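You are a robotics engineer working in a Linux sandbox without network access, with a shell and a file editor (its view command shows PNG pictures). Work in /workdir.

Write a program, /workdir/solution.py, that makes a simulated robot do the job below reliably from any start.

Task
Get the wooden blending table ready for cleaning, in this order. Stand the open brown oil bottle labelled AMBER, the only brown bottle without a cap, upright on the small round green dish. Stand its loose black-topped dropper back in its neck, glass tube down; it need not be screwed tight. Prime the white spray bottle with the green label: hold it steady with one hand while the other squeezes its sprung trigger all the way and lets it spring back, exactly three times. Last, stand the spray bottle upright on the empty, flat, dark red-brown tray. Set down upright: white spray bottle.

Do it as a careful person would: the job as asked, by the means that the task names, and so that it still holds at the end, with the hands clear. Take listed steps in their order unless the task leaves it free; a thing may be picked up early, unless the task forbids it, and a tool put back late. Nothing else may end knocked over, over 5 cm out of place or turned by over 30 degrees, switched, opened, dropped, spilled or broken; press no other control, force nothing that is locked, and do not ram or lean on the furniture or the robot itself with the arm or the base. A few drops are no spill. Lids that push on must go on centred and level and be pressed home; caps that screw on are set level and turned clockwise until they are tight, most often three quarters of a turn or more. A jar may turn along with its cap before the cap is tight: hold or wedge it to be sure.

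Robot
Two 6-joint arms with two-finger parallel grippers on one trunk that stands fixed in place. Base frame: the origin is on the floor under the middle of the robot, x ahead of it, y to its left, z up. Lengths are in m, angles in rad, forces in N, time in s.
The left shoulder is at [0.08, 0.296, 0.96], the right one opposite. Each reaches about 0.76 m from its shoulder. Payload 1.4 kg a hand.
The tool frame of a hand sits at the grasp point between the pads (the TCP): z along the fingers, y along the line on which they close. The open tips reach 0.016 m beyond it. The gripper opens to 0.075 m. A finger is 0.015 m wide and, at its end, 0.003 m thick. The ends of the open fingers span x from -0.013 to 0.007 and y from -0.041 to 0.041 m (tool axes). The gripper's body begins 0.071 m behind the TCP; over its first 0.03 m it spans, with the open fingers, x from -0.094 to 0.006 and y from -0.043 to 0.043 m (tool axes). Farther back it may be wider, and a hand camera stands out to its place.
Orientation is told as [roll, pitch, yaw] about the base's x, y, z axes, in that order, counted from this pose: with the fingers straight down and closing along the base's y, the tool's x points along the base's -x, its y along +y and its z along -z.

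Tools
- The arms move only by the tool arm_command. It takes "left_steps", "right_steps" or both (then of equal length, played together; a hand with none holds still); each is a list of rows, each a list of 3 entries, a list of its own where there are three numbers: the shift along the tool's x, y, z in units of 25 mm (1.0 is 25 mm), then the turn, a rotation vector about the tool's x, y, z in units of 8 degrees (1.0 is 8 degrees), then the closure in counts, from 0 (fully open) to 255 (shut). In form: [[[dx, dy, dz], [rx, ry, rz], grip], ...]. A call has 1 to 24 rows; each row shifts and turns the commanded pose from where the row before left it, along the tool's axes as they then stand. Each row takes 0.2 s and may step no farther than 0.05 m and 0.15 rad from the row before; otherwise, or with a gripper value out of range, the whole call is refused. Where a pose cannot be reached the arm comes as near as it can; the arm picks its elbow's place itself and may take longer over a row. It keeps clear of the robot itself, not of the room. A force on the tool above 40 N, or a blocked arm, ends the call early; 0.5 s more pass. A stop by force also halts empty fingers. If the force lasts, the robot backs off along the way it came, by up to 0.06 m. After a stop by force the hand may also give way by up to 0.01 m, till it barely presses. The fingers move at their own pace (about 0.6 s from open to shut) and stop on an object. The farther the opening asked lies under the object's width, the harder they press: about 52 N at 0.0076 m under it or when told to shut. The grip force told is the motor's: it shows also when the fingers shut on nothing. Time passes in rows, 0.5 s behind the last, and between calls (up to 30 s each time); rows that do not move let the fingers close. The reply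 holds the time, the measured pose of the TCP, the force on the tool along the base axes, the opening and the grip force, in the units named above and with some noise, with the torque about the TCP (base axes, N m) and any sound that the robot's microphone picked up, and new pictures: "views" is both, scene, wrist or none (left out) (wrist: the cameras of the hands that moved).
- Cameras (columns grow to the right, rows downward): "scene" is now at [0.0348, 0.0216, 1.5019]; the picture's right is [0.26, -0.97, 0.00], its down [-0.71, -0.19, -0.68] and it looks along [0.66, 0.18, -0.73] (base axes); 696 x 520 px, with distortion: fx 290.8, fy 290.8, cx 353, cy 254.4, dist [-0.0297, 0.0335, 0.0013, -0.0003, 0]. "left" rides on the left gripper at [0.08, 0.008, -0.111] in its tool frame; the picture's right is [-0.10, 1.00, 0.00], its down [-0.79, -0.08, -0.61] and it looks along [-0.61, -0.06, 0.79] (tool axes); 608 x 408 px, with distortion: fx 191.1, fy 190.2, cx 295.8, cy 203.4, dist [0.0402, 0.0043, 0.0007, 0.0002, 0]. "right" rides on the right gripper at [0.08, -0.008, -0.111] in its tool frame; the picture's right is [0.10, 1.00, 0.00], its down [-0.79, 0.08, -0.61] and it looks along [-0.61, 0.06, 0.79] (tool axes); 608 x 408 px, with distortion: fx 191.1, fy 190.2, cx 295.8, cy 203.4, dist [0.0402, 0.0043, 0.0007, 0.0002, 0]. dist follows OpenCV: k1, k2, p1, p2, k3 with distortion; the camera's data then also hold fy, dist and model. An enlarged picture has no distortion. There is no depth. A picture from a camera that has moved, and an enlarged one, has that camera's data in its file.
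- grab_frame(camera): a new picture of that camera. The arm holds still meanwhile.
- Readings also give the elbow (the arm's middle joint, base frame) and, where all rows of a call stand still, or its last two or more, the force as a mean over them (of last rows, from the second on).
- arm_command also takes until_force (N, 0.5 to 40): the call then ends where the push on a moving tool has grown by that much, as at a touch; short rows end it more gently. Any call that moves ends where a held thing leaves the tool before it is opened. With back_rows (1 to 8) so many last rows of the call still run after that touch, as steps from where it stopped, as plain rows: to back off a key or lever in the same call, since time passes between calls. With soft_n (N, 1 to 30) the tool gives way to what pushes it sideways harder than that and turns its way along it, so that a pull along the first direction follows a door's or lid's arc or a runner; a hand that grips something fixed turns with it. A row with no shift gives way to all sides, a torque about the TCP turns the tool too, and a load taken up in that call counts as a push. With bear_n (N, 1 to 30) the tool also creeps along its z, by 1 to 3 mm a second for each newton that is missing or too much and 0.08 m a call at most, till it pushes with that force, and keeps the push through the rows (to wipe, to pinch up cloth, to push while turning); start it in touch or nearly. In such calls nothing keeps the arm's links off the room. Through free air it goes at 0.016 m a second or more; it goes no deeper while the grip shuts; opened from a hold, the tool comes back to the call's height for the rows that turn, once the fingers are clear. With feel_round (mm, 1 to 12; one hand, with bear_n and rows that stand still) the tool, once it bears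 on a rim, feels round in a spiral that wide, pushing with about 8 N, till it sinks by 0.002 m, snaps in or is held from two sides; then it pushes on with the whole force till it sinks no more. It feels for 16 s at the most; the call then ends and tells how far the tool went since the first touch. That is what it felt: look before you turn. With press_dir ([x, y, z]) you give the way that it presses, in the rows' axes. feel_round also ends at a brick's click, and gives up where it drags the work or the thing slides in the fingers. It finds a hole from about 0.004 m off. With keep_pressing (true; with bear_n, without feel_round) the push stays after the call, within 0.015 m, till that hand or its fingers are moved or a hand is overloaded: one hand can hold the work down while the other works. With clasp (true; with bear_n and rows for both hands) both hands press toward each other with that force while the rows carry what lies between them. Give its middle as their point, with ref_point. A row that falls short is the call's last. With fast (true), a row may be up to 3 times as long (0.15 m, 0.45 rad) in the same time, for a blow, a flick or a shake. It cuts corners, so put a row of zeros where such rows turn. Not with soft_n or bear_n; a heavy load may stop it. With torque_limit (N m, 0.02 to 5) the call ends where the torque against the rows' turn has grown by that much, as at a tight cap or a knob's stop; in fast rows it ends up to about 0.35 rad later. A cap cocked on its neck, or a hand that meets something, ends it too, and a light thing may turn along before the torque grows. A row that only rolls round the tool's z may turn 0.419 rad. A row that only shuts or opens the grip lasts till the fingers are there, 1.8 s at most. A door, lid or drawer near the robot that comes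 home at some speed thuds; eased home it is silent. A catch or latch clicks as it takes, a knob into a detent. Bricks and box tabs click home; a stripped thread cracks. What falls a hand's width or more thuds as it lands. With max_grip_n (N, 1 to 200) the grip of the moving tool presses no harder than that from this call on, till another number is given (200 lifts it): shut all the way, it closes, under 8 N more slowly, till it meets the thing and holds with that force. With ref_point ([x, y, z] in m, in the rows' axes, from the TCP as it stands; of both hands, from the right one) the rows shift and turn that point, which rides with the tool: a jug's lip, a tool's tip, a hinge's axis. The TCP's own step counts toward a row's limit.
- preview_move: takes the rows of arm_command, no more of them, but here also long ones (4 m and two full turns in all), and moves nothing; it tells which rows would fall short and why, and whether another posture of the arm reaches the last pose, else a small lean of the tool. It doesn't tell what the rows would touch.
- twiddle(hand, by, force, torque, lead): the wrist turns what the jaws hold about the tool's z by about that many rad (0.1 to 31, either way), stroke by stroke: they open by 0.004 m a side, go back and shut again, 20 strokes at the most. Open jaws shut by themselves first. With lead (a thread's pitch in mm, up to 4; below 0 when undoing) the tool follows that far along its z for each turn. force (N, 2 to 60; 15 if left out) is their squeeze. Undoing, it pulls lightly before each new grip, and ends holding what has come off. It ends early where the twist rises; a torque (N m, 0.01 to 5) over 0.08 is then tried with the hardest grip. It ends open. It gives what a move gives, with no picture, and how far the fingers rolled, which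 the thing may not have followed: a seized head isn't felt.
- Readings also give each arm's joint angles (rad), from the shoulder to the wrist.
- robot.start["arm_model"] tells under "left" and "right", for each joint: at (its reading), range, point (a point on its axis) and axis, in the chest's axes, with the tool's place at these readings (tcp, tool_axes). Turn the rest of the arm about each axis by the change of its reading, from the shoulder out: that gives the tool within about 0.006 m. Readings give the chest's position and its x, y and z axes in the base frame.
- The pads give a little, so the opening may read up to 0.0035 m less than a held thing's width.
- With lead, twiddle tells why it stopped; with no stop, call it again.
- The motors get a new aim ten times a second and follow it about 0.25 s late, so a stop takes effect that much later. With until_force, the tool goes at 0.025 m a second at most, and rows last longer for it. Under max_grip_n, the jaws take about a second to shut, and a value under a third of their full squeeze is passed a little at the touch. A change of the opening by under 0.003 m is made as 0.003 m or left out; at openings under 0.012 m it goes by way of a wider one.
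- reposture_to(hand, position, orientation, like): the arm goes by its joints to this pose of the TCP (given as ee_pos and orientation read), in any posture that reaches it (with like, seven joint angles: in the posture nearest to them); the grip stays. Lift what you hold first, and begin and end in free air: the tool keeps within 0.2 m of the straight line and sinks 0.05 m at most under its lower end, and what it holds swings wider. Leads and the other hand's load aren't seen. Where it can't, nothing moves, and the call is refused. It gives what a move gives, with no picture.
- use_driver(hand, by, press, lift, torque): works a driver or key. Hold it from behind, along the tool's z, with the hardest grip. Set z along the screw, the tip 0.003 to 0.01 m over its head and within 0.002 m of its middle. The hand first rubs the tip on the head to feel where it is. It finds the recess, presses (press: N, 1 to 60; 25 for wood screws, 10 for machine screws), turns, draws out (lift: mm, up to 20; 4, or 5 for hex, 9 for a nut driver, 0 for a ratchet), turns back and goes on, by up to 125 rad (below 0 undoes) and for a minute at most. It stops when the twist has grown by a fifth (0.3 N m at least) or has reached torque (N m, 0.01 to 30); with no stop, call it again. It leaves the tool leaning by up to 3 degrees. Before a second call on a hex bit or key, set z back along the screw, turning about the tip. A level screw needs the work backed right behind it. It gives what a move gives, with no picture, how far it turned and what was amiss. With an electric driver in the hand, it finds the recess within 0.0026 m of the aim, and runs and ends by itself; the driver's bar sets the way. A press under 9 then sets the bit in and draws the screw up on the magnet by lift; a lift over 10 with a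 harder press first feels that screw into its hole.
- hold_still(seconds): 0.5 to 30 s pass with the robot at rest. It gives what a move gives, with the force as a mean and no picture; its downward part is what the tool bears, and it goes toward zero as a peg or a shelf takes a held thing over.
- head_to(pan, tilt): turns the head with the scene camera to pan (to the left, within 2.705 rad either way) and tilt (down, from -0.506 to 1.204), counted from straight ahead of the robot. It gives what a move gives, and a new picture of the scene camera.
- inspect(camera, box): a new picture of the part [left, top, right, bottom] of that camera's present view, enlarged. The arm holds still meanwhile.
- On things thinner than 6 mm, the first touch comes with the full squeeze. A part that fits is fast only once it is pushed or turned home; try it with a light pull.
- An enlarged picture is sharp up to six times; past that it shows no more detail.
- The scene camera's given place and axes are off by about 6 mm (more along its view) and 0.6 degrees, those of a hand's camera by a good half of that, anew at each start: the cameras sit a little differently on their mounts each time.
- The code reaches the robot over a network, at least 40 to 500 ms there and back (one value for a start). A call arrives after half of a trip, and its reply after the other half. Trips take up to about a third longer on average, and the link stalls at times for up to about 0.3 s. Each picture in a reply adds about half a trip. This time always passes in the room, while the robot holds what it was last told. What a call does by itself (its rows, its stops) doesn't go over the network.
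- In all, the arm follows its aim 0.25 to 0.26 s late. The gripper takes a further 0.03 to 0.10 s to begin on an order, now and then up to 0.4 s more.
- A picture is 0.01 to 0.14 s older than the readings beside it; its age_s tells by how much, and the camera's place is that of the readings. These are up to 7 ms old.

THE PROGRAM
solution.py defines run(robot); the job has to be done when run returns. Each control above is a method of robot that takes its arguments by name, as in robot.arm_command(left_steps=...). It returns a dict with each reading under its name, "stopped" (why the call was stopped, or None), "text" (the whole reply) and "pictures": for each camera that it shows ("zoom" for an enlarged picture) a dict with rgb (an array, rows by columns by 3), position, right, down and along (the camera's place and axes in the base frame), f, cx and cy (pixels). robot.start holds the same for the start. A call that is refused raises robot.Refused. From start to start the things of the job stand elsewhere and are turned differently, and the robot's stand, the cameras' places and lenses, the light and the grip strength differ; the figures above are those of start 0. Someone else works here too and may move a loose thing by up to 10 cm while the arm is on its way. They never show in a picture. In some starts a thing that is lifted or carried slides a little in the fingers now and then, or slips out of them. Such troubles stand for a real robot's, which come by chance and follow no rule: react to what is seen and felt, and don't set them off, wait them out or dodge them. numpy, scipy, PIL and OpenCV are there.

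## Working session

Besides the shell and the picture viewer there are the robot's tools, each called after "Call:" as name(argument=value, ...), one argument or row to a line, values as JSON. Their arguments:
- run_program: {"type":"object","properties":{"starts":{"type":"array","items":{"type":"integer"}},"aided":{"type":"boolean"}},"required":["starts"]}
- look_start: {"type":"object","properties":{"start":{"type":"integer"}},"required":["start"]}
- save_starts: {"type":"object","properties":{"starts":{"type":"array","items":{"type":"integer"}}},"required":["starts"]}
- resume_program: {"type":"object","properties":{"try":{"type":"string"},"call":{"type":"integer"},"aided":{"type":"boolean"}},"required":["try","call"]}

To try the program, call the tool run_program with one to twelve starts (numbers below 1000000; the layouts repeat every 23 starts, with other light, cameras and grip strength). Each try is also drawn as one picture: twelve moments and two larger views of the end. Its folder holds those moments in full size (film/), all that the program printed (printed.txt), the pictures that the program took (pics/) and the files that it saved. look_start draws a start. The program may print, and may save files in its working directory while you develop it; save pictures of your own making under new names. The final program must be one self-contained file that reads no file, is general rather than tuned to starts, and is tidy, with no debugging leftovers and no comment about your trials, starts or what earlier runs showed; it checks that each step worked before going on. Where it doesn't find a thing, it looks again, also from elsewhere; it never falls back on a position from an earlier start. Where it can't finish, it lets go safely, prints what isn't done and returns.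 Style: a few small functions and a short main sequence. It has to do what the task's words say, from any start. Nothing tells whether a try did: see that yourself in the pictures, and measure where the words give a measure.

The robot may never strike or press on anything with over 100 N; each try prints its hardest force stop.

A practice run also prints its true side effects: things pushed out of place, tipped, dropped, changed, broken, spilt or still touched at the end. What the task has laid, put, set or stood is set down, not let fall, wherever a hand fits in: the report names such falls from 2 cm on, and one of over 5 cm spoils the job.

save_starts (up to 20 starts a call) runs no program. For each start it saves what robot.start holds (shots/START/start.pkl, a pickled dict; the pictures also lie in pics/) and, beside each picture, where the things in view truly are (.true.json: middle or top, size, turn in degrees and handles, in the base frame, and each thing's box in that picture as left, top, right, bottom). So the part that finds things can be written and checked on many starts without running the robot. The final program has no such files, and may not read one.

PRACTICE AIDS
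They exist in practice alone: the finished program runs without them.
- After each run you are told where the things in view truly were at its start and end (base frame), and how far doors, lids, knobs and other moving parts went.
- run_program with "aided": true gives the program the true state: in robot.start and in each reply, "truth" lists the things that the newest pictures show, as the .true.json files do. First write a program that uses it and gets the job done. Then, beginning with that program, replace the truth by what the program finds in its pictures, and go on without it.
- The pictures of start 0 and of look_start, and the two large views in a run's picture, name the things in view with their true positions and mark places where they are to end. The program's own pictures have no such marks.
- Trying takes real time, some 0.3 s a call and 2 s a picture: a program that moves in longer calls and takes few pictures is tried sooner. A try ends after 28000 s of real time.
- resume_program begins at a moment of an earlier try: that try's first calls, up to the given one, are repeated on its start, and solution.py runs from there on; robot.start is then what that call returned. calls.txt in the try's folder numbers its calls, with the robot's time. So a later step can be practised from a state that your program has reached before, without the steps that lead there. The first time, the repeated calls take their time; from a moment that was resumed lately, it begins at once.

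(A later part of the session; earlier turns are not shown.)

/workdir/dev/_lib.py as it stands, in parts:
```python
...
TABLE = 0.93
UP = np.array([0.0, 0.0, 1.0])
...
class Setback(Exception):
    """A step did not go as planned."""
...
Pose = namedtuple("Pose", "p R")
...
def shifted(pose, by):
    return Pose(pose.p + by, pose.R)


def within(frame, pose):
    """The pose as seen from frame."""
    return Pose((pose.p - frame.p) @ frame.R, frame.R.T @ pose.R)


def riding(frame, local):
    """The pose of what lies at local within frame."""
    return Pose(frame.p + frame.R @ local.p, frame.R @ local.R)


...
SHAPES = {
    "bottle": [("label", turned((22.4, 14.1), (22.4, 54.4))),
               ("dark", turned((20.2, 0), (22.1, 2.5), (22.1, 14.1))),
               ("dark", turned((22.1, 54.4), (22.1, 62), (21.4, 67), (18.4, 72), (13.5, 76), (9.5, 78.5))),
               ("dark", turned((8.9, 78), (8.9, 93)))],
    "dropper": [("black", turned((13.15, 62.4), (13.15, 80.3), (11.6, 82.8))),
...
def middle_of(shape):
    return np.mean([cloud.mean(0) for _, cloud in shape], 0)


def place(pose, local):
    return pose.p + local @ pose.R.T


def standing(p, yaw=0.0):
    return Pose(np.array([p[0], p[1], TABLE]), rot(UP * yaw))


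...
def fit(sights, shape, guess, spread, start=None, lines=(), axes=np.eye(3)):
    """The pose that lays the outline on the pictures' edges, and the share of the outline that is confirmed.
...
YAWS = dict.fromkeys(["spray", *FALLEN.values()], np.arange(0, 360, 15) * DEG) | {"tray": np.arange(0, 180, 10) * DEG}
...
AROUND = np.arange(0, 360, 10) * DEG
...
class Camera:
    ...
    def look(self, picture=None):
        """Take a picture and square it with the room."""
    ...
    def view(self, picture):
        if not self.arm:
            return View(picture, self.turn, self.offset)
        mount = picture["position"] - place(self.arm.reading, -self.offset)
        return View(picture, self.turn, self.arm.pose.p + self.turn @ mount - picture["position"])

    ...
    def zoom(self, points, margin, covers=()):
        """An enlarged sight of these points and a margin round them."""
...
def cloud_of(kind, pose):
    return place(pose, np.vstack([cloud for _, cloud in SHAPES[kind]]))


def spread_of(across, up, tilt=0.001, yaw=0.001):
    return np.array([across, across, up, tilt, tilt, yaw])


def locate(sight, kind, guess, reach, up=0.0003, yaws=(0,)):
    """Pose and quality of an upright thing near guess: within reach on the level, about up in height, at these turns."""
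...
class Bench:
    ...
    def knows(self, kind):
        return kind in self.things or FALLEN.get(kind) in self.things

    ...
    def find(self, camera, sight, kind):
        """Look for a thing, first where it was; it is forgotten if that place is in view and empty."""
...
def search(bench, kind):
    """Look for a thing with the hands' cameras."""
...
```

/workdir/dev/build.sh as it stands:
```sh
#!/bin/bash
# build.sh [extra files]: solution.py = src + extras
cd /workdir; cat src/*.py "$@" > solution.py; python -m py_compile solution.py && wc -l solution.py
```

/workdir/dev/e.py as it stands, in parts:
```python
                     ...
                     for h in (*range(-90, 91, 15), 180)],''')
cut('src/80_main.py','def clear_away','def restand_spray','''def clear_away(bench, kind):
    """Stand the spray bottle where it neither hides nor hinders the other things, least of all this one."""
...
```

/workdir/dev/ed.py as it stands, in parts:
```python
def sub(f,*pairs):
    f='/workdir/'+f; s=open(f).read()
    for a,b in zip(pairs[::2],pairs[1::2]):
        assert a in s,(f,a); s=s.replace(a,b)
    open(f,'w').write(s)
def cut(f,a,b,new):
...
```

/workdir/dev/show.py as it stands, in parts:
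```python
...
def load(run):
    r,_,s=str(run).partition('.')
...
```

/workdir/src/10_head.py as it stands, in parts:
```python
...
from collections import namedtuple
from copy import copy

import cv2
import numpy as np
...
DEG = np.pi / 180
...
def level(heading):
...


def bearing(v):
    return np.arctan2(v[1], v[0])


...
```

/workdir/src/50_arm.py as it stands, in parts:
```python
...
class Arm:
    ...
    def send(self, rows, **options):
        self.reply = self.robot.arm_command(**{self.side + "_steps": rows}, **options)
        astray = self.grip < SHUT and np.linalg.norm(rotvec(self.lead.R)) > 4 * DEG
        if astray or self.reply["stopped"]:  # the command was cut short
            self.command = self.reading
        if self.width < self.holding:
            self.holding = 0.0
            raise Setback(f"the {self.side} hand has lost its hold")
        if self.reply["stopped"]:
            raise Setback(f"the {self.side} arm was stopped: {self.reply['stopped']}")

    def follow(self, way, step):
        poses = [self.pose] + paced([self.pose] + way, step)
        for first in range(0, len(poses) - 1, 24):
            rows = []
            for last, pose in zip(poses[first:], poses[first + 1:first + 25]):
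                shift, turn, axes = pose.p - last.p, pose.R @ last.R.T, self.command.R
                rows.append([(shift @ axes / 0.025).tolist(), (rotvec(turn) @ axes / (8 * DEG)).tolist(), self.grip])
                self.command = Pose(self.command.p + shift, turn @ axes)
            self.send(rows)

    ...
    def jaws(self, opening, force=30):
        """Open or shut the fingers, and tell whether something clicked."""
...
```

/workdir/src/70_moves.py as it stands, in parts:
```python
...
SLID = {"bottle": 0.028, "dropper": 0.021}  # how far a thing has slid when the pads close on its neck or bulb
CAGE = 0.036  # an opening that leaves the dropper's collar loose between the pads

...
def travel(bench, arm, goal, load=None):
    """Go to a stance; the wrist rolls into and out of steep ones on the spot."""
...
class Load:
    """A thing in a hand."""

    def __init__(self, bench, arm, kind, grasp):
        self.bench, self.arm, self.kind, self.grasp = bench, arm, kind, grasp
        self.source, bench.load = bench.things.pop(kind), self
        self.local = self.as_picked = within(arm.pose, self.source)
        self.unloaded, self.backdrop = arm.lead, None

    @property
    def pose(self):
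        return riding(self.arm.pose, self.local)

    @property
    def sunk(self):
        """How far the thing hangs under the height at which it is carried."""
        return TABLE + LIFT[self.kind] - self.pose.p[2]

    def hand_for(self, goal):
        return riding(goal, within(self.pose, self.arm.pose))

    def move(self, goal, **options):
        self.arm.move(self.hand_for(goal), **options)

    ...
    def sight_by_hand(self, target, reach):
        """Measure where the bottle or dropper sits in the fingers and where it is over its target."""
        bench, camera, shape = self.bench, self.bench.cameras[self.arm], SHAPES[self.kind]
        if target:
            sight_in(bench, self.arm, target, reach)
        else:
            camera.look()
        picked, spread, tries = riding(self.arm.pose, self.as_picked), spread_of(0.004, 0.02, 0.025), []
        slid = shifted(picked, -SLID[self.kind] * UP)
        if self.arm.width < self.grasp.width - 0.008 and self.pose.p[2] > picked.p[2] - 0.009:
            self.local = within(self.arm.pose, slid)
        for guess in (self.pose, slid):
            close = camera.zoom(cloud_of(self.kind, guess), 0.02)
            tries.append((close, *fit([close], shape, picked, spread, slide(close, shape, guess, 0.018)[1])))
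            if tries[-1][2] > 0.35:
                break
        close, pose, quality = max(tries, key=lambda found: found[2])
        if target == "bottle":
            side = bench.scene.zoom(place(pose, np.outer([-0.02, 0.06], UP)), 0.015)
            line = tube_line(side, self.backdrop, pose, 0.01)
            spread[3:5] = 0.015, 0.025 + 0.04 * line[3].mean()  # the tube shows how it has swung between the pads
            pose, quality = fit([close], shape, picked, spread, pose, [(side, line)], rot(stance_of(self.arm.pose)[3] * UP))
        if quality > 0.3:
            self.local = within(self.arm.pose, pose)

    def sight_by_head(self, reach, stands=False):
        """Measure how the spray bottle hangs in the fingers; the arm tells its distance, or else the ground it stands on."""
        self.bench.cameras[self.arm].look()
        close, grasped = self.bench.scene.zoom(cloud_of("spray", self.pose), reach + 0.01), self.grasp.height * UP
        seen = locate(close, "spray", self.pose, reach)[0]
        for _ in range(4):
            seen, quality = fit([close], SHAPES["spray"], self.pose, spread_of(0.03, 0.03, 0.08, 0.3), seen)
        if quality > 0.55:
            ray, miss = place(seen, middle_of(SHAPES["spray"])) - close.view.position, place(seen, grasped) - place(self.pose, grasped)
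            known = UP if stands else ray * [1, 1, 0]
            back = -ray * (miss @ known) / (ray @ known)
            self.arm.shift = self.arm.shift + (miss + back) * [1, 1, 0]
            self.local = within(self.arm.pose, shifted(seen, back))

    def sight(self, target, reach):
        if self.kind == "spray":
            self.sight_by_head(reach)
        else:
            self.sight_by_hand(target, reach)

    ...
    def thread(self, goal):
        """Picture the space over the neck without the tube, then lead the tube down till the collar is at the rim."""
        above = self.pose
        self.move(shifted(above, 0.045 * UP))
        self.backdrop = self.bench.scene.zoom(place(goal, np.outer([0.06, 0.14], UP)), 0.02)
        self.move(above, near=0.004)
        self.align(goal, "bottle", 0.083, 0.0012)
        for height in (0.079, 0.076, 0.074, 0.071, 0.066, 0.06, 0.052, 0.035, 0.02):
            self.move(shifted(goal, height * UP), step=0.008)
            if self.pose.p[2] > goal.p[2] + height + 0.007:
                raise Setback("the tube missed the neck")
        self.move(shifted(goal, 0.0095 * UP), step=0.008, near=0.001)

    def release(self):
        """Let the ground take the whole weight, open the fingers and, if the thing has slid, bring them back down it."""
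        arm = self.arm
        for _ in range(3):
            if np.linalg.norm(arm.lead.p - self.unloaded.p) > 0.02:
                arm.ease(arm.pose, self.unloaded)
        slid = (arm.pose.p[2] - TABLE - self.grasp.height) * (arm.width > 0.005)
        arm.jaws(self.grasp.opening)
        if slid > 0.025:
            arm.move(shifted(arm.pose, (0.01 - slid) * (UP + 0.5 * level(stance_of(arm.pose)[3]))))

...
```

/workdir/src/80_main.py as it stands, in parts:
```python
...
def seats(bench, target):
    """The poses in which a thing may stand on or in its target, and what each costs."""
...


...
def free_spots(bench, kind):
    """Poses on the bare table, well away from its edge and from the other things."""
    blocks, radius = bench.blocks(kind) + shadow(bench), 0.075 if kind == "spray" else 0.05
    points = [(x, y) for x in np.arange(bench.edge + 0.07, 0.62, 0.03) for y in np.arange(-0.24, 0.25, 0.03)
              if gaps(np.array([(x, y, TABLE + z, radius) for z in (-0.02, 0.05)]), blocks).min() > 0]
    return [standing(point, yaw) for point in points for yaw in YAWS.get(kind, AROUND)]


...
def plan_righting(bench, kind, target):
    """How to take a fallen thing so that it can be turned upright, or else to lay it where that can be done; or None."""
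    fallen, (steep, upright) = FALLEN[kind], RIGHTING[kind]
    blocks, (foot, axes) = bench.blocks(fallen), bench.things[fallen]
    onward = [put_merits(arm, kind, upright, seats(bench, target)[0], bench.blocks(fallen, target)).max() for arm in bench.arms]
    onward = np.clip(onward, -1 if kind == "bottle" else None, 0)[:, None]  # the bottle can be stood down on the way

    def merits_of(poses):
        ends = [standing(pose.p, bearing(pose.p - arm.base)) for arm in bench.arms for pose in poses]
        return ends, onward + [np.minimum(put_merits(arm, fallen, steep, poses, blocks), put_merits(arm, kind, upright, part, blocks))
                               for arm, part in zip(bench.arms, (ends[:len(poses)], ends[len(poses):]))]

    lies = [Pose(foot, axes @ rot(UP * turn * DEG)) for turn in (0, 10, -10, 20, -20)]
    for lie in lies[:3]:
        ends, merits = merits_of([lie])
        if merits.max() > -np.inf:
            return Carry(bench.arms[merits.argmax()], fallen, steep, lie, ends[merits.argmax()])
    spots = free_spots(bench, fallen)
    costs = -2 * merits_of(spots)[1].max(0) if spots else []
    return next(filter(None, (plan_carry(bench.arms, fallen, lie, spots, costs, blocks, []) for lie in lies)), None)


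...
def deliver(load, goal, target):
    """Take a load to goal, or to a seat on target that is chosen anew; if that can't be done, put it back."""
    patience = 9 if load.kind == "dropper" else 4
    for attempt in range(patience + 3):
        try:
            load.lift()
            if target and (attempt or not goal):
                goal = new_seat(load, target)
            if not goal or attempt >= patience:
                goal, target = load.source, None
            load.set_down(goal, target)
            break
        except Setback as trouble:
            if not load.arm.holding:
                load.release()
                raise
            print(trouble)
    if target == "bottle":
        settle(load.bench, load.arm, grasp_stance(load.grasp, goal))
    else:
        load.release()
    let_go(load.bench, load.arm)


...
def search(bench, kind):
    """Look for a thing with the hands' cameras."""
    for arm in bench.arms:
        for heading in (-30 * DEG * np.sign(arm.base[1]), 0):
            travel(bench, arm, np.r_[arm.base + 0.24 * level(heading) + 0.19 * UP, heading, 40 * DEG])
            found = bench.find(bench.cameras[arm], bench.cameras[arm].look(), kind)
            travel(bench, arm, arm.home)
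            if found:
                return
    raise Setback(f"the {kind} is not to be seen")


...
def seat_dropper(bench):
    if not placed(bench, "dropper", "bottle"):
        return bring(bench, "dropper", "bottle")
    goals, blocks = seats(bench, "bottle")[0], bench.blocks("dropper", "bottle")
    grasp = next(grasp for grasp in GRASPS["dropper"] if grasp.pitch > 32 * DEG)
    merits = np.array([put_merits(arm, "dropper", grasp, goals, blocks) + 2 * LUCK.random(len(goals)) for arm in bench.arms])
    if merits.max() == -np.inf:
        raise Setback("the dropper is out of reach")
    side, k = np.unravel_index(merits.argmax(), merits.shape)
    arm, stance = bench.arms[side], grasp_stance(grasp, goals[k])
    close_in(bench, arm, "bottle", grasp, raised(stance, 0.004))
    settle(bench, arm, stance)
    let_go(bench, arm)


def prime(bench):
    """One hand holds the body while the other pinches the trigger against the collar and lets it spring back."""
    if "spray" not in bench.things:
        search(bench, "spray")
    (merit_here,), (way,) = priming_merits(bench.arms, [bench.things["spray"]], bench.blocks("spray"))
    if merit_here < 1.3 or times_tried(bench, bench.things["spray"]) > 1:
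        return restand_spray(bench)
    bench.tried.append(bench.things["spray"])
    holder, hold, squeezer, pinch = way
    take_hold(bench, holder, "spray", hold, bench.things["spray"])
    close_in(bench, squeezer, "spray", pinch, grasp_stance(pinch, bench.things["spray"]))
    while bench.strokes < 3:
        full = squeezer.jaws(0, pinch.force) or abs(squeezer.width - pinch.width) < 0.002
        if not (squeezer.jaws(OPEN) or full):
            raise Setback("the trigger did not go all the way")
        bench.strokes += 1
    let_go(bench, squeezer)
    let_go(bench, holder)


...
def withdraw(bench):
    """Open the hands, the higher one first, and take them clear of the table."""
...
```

View /workdir/view/a.png

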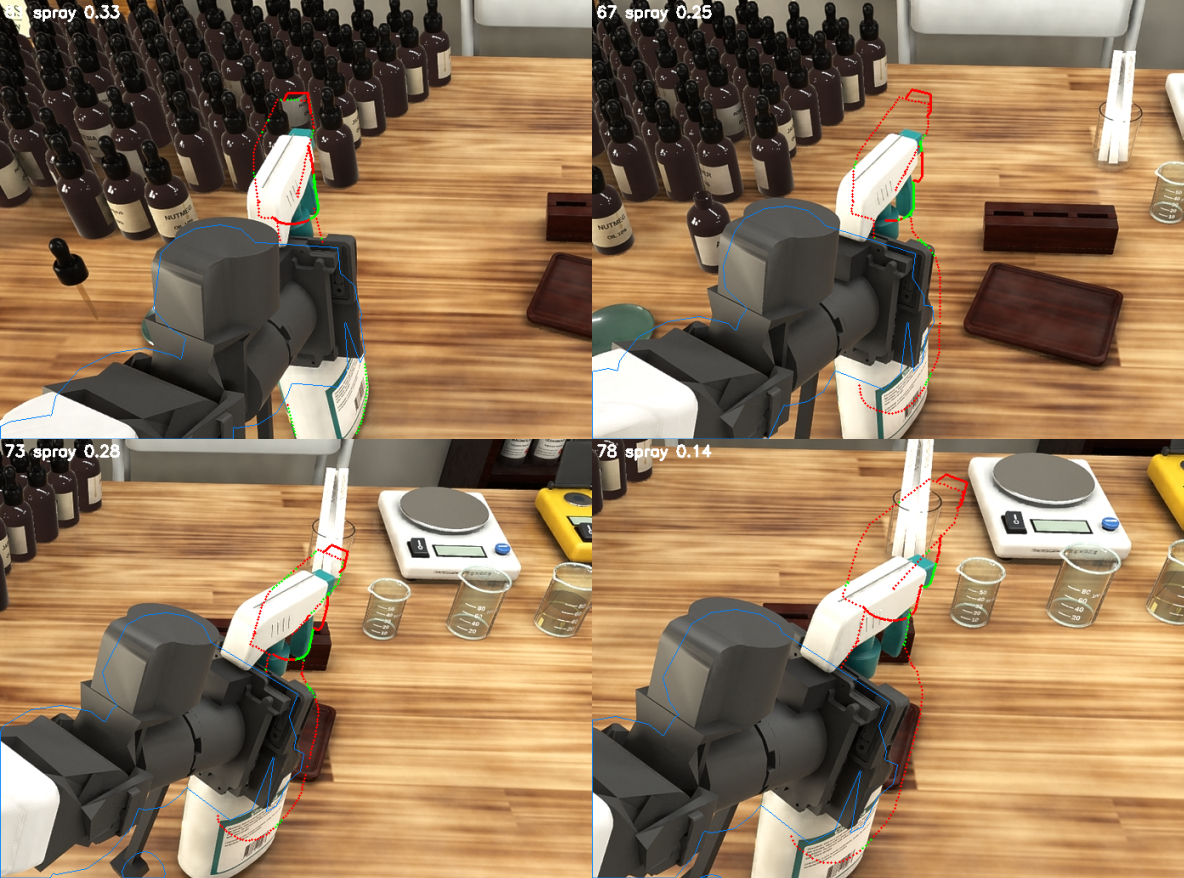

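```bash
cd /workdir/dev && python - <<'E'
from ed import *
cut('src/70_moves.py','''        close, grasped = self.bench.scene.zoom(cloud_of("spray", self.pose)''','''    def sight(self, target, reach):''',
'''        for guess in (self.pose, shifted(self.pose, -0.045 * UP)):
            close = self.bench.scene.zoom(cloud_of("spray", guess), reach + 0.01)
            seen = locate(close, "spray", guess, reach)[0]
            for _ in range(4):
                seen, quality = fit([close], SHAPES["spray"], guess, spread_of(0.03, 0.03, 0.08, 0.3), seen)
            if quality > 0.55:
                break
        else:
            return
        ray, grasped = place(seen, middle_of(SHAPES["spray"])) - close.view.position, self.grasp.height * UP
        miss, known = place(seen, grasped) - place(self.pose, grasped), UP if stands else ray * [1, 1, 0]
        back = -ray * (miss @ known) / (ray @ known)
        self.arm.shift = self.arm.shift + (miss + back) * [1, 1, 0]
        self.local = within(self.arm.pose, shifted(seen, back))
        if self.slid > 0.035:
            self.arm.lose_hold()

''')
sub('src/70_moves.py','''    def hand_for(self, goal):''','''    @property
    def slid(self):
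        """How far the thing has slid down in the fingers."""
        return riding(self.arm.pose, self.as_picked).p[2] - self.pose.p[2]

    def hand_for(self, goal):''',
'''        slid = shifted(picked, -SLID[self.kind] * UP)
        if self.arm.width < self.grasp.width - 0.008 and self.pose.p[2] > picked.p[2] - 0.009:
            self.local = within(self.arm.pose, slid)
        for guess in (self.pose, slid):''','''        lower = shifted(picked, -SLID[self.kind] * UP)
        if self.arm.width < self.grasp.width - 0.008 and self.slid < 0.009:
            self.local = within(self.arm.pose, lower)
        for guess in (self.pose, lower):''',
'''        slid = (arm.pose.p[2] - TABLE - self.grasp.height) * (arm.width > 0.005)
        arm.jaws(self.grasp.opening)
        if slid > 0.025:
            arm.move(shifted(arm.pose, (0.01 - slid) *''','''        high = (arm.pose.p[2] - TABLE - self.grasp.height) * (arm.width > 0.005)
        arm.jaws(self.grasp.opening)
        if high > 0.025:
            arm.move(shifted(arm.pose, (0.01 - high) *''')
sub('src/50_arm.py','''            self.holding = 0.0
            raise Setback(f"the {self.side} hand has lost its hold")
''','''            self.lose_hold()
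''','''    def follow(self, way, step):''','''    def lose_hold(self):
        self.holding = 0.0
        raise Setback(f"the {self.side} hand has lost its hold")

    def follow(self, way, step):''')
E
python - <<'E'
from show import *
for r,ns in (('38.433670',(61,64,67,70,73)),('38.269402',(344,)),('32.59',(312,308))):
  for e in load(r):
    if e['what']=='locate' and e['kind']=='spray' and e['n'] in ns:
        close=sight(e['sights'][0]); g0=Pose(*e['guess']); guess=shifted(g0,-.045*UP)
        seen=locate(close,'spray',guess,e['reach'])[0]
        for _ in range(4): seen,q=fit([close],SHAPES['spray'],guess,spread_of(.03,.03,.08,.3),seen)
        ray=place(seen,middle_of(SHAPES['spray']))-close.view.position; miss=place(seen,.065*UP)-place(g0,.065*UP); k=ray*[1,1,0]; back=-ray*(miss@k)/(ray@k)
        print(r,e['n'],round(q,2),(miss+back)*1000,'true dz',round(1000*(e['truth']['spray'][0]['centre'][2]-.135-g0.p[2])))
E
grep -n -E "PLAN dropper|SETBACK|REL|TIP|tube px|COLLAR" ../runs/038_start926474/log.txt | awk '/PLAN dropper/{p=1} p' | cut -d' ' -f3- | cut -c1-80 | paste - - - | head -48
```

```text
38.433670 61 0.77 [ -4.865  12.755 -63.919] true dz -42
38.433670 64 0.78 [ -3.968  15.202 -64.817] true dz -44
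38.433670 67 0.84 [ -2.12   18.09  -65.884] true dz -44
38.433670 70 0.83 [  0.704  21.252 -65.589] true dz -42
38.433670 73 0.84 [  3.956  22.439 -66.106] true dz -42
38.269402 344 0.35 [ -5.5   -11.634 -18.181] true dz -2
32.59 308 0.58 [-0.039 -1.804  2.769] true dz 1
32.59 312 0.0 [  0.   0. -45.] true dz -1
PLAN dropper -> bottle left z0.076 p35 h-0->-20 [0.568 0.301] [0.463 0.236]	  tube px [ 0.8 -0.9] sure 2.0	REL est [  8.5  -1.3 116.4] err [ 3.5  0.7 -2.6]
  tube px [10.8  2.6] sure 2.0	REL est [ -0.2  -0.1 110.5] err [ 2.8 -0.1 -3.5]	  tube px [-2.5  0.9] sure 2.0
REL est [ -1.2  -1.6 112. ] err [ 2.8  0.4 -3. ]	  tube px [-21.6 -13.8] sure 2.0	REL est [ -0.3   1.9 109.3] err [ 1.7  0.9 -4.7]
  TIP [-1.   0.2 -3.7] 79	  TIP [-1.5 -0.6  0.4] 76	  TIP [-0.1 -0.5  0.9] 74
  TIP [-0.6 -0.1 -0.5] 71	  TIP [ 2.1 -0.7  2.1] 66	  TIP [ 5.3 -1.2  8. ] 60
SETBACK the tube missed the neck	  tube px [0.8 0.9] sure 2.0	REL est [  1.7   1.2 110.5] err [ 1.7  0.2 -3.5]
  tube px [5.  5.2] sure 2.0	REL est [  0.2   1.4 111.8] err [ 2.2  0.4 -3.2]	  tube px [2.5 2.6] sure 2.0
REL est [ -0.2  -0.2 111.8] err [ 1.8 -0.2 -3.2]	  TIP [ 0.1 -0.1  0.5] 79	  TIP [-0.   0.5  0.2] 76
  TIP [0.5 0.2 0.4] 74	  TIP [-0.2 -0.3 -0.1] 71	  TIP [ 0.8 -0.2  3.5] 66
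  TIP [ 8.1 -2.5 10.7] 60	SETBACK the tube missed the neck	  tube px [-6.7 -1.7] sure 2.0
REL est [  4.9  -1.1 115.2] err [ 1.9  0.9 -1.8]	  tube px [-9.1 -2.6] sure 2.0	REL est [ -0.4   0.1 112.3] err [ 1.6  1.1 -2.7]
  TIP [ 0.9 -0.1 -0.8] 79	  TIP [ 0.1 -0.1  0.7] 76	  TIP [-1.7 -0.6 -2.7] 74
  TIP [ 2.8 -1.5 -0.1] 71	  TIP [ 1.9 -0.5  4.6] 66	  TIP [ 4.5 -0.1 10.5] 60
SETBACK the tube missed the neck	  tube px [-0.8  2.6] sure 2.0	REL est [  3.6   2.2 119.8] err [ 1.6  1.2 -2.2]
  tube px [ -4.1 -14.6] sure 2.0	REL est [  2.    0.4 109.8] err [ 3.   0.4 -3.2]	  tube px [0.  3.5] sure 2.0
REL est [ -1.5  -1.2 112.6] err [ 1.5  0.8 -2.4]	  tube px [-5.   3.5] sure 2.0	REL est [  0.1   1.3 112.7] err [ 1.1  1.3 -2.3]
  TIP [ 0.2 -0.5  3.4] 79	  TIP [-1.1 -0.2 -2.6] 76	  TIP [ 0.2 -0.3 -2.5] 74
  TIP [ 0.5 -0.6  0.5] 71	  TIP [ 1.5 -0.   4.8] 66	  TIP [ 5.7 -1.2 11.2] 60
SETBACK the tube missed the neck	  tube px [2.5 2.6] sure 2.0	REL est [  1.   -4.6 117.1] err [ 1.   0.4 -2.9]
  tube px [6.6 5.2] sure 2.0	REL est [  0.    0.2 111.6] err [ 2.   0.2 -3.4]	  TIP [ 0.1 -0.  -0.2] 79
  TIP [-0.1  0.2  1.7] 76	  TIP [ 0.1 -0.  -1.7] 74	  TIP [-0.6  0.1 -0.1] 71
  TIP [0.4 0.2 0.2] 66	  TIP [-0.3 -0.1  0.6] 60	  TIP [ 0.2  0.2 -0.8] 52
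  TIP [-0.3  0.1 -0.2] 35	  TIP [-0.3  0.2  0.6] 20	  TIP [ 0.3 -0.3  0.6] 10
COLLAR False true [ 1.  0. 37.] 16 0	COLLAR True true [ 0.  1. 30.] 2 2	REL est [ -1.4   3.8 176.7] err [ 4.6 -1.2 -3.3]
REL est [  0.   -0.4 150. ] err [ 4.  -1.4 -4. ]		
```

```bash
cd /workdir/dev && cat > ms.py <<'E'
import re,glob,sys,numpy as np
np.set_printoptions(precision=1,suppress=True,linewidth=170)
R=[]
for d in sorted(sum((glob.glob(f'/workdir/runs/{p}_*/log.txt') for p in sys.argv[1:]),[])):
    rel=None; cur=None
    for l in open(d):
        if m:=re.search(r'PLAN dropper -> bottle (\w+) z\S+ p(\d+) h(\S+)->(\S+) \[.*\] \[(.*)\]',l): h=float(m[4]); xy=np.array(m[5].split(),float)
        if m:=re.search(r'REL est \[(.*)\] err \[(.*)\]',l): rel=np.array(m[1].split(),float),np.array(m[2].split(),float)
        if m:=re.search(r'TIP \[(.*)\] (\d+)',l):
            if m[2]=='79': cur=[d.split('/')[3][1:],h,*rel[1],0,0,0]; R.append(cur)
            if m[2]=='71': cur[5:7]=np.array(m[1].split(),float)[:2]
        if 'tube missed' in l and cur: cur[7]=1
A=np.array([r[1:] for r in R]); print(len(A),'misses',A[:,6].sum())
for k in (0,1): print('miss' if k else 'hit','err mean',A[A[:,6]==k,1:4].mean(0),'sd',A[A[:,6]==k,1:4].std(0))
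for r in R:
    if r[7]: print(r[0],'h',r[1],'err',np.array(r[2:5]),'tip71',np.array(r[5:7]))
print('hits true offset', np.sort(np.hypot(*(A[A[:,6]==0,4:6]-A[A[:,6]==0,1:3]).T)))
print('miss true offset', np.sort(np.hypot(*(A[A[:,6]==1,4:6]-A[A[:,6]==1,1:3]).T)))
E
python ms.py 027 031 032 034 038
```

```text
54 misses 7.0
hit err mean [ 0.5 -0.2 -3. ] sd [1.3 0.5 0.5]
miss err mean [ 1.4  0.5 -2.9] sd [0.4 0.6 0.8]
32_start63 h -60.0 err [ 1.8 -0.1 -2.2] tip71 [0 0]
34_start58 h -30.0 err [ 0.9 -0.4 -2.7] tip71 [-0.8 -0.8]
34_start65 h -30.0 err [ 1.   0.7 -2.5] tip71 [ 0.  -1.5]
38_start926474 h -20.0 err [ 1.7  0.9 -4.7] tip71 [-0.6 -0.1]
38_start926474 h -20.0 err [ 1.8 -0.2 -3.2] tip71 [-0.2 -0.3]
38_start926474 h -20.0 err [ 1.6  1.1 -2.7] tip71 [ 2.8 -1.5]
38_start926474 h -20.0 err [ 1.1  1.3 -2.3] tip71 [ 0.5 -0.6]
hits true offset [0.1 0.1 0.2 0.2 0.2 0.3 0.4 0.4 0.4 0.6 0.6 0.7 0.7 0.9 0.9 0.9 0.9 0.9 0.9 1.  1.  1.  1.2 1.2 1.2 1.2 1.2 1.4 1.4 1.4 1.5 1.5 1.6 1.7 1.7 1.8 1.9 1.9 1.9 2.1 2.2 2.3
 2.4 2.6 2.6 3.5 4.7]
miss true offset [1.7 1.8 2.  2.  2.4 2.5 2.9]
```

```bash
cd /workdir/dev && python - <<'E'
from ed import *
sub('src/70_moves.py','''        self.unloaded, self.backdrop = arm.lead, None
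''','''        self.unloaded, self.backdrop, self.aims = arm.lead, None, cycle(AIMS)
''','''        above = self.pose
        self.move(shifted(above, 0.045 * UP))
''','''        above, goal = self.pose, shifted(goal, next(self.aims) * level(bearing(goal.p)))
        self.move(shifted(above, 0.045 * UP))
''','''CAGE = 0.036''','''AIMS = (0, 0.0015, -0.0015)  # for the tube, one after the other, along the line of sight, where the cameras are least sure
CAGE = 0.036''')
sub('src/10_head.py','from copy import copy\n','from copy import copy\nfrom itertools import cycle\n')
sub('src/80_main.py','patience = 9 if','patience = 12 if',
'''    return [standing(point, yaw) for point in points for yaw in YAWS.get(kind, AROUND)]''',
'''    if not points:
        raise Setback(f"there is no room to put the {kind} aside")
    return [standing(point, yaw) for point in points for yaw in YAWS.get(kind, AROUND)]''',
'''.max(0) if spots else []''','''.max(0)''',
'''    """Look for a thing with the hands' cameras."""
    for arm in bench.arms:
        for heading in (-30 * DEG * np.sign(arm.base[1]), 0):
            travel(bench, arm, np.r_[arm.base + 0.24 * level(heading) + 0.19 * UP, heading, 40 * DEG])
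            found = bench.find(bench.cameras[arm], bench.cameras[arm].look(), kind)
            travel(bench, arm, arm.home)
            if found:
                return
    raise Setback(f"the {kind} is not to be seen")
''','''    """Look with the hands' cameras for a thing that the head has not found."""
    for arm in bench.arms:
        for heading in (-30 * DEG * np.sign(arm.base[1]), 0):
            if not bench.knows(kind):
                travel(bench, arm, np.r_[arm.base + 0.24 * level(heading) + 0.19 * UP, heading, 40 * DEG])
                bench.find(bench.cameras[arm], bench.cameras[arm].look(), kind)
                travel(bench, arm, arm.home)
    if not bench.knows(kind):
        raise Setback(f"the {kind} is not to be seen")
''','''    if "spray" not in bench.things:
        search(bench, "spray")
''','''    search(bench, "spray")
''','''    goals, blocks = seats(bench, "bottle")[0], bench.blocks("dropper", "bottle")
''','''    search(bench, "bottle")
    goals, blocks = seats(bench, "bottle")[0], bench.blocks("dropper", "bottle")
''','''        except Setback as trouble:
            print(trouble)
            withdraw(bench)''','''        except (Setback, robot.Refused) as trouble:
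            print(trouble)
            withdraw(bench)''')
E
cd ..; for d in runs/03[1248]_*; do echo -n "$(grep -c 'TEXT.*click' $d/log.txt)/$(grep -c PINCH $d/log.txt) "; done; echo; grep -h "PINCH" runs/03[1248]_*/log.txt | awk '{print $5}' | sort | uniq -c; grep -h "TEXT" runs/03[1248]_*/log.txt | cut -d' ' -f4 | sort | uniq -c; grep -E "PINCH|TEXT" runs/038_start433670/log.txt | tail -9
```

```text
3/6 3/6 3/6 3/6 3/6 3/6 3/6 3/6 3/6 3/6 3/6 3/6 3/6 0/0 3/6 3/6 3/6 3/6 3/6 3/6 0/0 3/6 3/6 0/0 3/6 3/6 3/6 3/6 3/6 3/6 3/6 3/6 3/6 3/6 3/6 3/6 3/6 3/6 
    105 -0.0
    105 20.0
      4 None
    105 click
      1 crash
      2 thud
#282 t338 TEXT click None
#283 t338 PINCH 0.0522 20.0 [0.457, -0.076, 1.065] 1 139.0
#285 t339 PINCH 0.075 -0.0 [0.456, -0.076, 1.065] 1 139.0
#286 t341 TEXT click None
#287 t341 PINCH 0.0522 20.0 [0.457, -0.076, 1.065] 1 139.0
#289 t343 PINCH 0.075 -0.0 [0.457, -0.075, 1.066] 1 139.0
#290 t345 TEXT click None
#291 t345 PINCH 0.0504 20.0 [0.457, -0.076, 1.065] 1 139.0
#293 t347 PINCH 0.075 -0.0 [0.457, -0.076, 1.065] 1 139.0
```

```bash
cd /workdir && grep -H -E "SETBACK" runs/0{2[5-9],3[0-8]}_*/log.txt | grep -v "032_start65\|032_start68\|032_start58" | sed 's/.*SETBACK //' | cut -c1-60 | sort | uniq -c | sort -rn; grep -h "HAND" runs/0{2[6-9],3[0-8]}_*/log.txt | sed 's/.*shift \[//; s/\].*//' | python -c "
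import sys,numpy as np
A=np.array([[float(x) for x in l.split()] for l in sys.stdin]); n=np.hypot(A[:,0],A[:,1]); print(len(A),np.percentile(n,[50,90,99,100]),np.percentile(abs(A[:,2]),[50,90,99,100]))"
```

```text
     21 the tube missed the neck
     11 the bottle is not to be seen
      6 the spray bottle is not in the middle of the tray
      5 the left hand has lost its hold
      2 there is no way to reach and carry the thing
      2 the right hand has lost its hold
      2 the left hand did not get to the bottle
      2 the dropper is not to be seen
      1 the spray came to rest too high
      1 the right hand did not get to the spray
      1 the left hand did not get to the fallen dropper
      1 the left arm was stopped: stopped in row 4 (left hand): the 
507 [ 9.21357694 17.69968236 25.07269934 30.32754524] [ 2.4    6.3    9.988 13.4  ]
```

```bash
cd /workdir && cd dev && python sim.py '[0,3,8,13]' '[0]' v && cd .. && dev/build.sh dev/hook.py && cp -r src dev/src_039 && python -c "print([23*(7+13*i)+12+i for i in range(12)])"
```

```text
0/0 21s bottle>dish:l dropper>bottle:l search spray spray>[0.46 0.09]:l search spray prime spray>tray:l  
3/0 11s spray>[ 0.46 -0.18]:ln bottle>dish:l dropper>bottle:l search spray prime spray>tray:ln  
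8/0 16s spray>[ 0.6  -0.24]:rn bottle>dish:r dropper>bottle:l search spray spray>[ 0.52 -0.15]:rn search spray prime spray>tray:rn  
13/0 10s spray>[ 0.36 -0.12]:r bottle>dish:l dropper>bottle:l search spray prime spray>tray:ln  
ok 4 of 4 mean carries 4.25 neck 1.5
1698 solution.py
[173, 473, 773, 1073, 1373, 1673, 1973, 2273, 2573, 2873, 3173, 3473]
```

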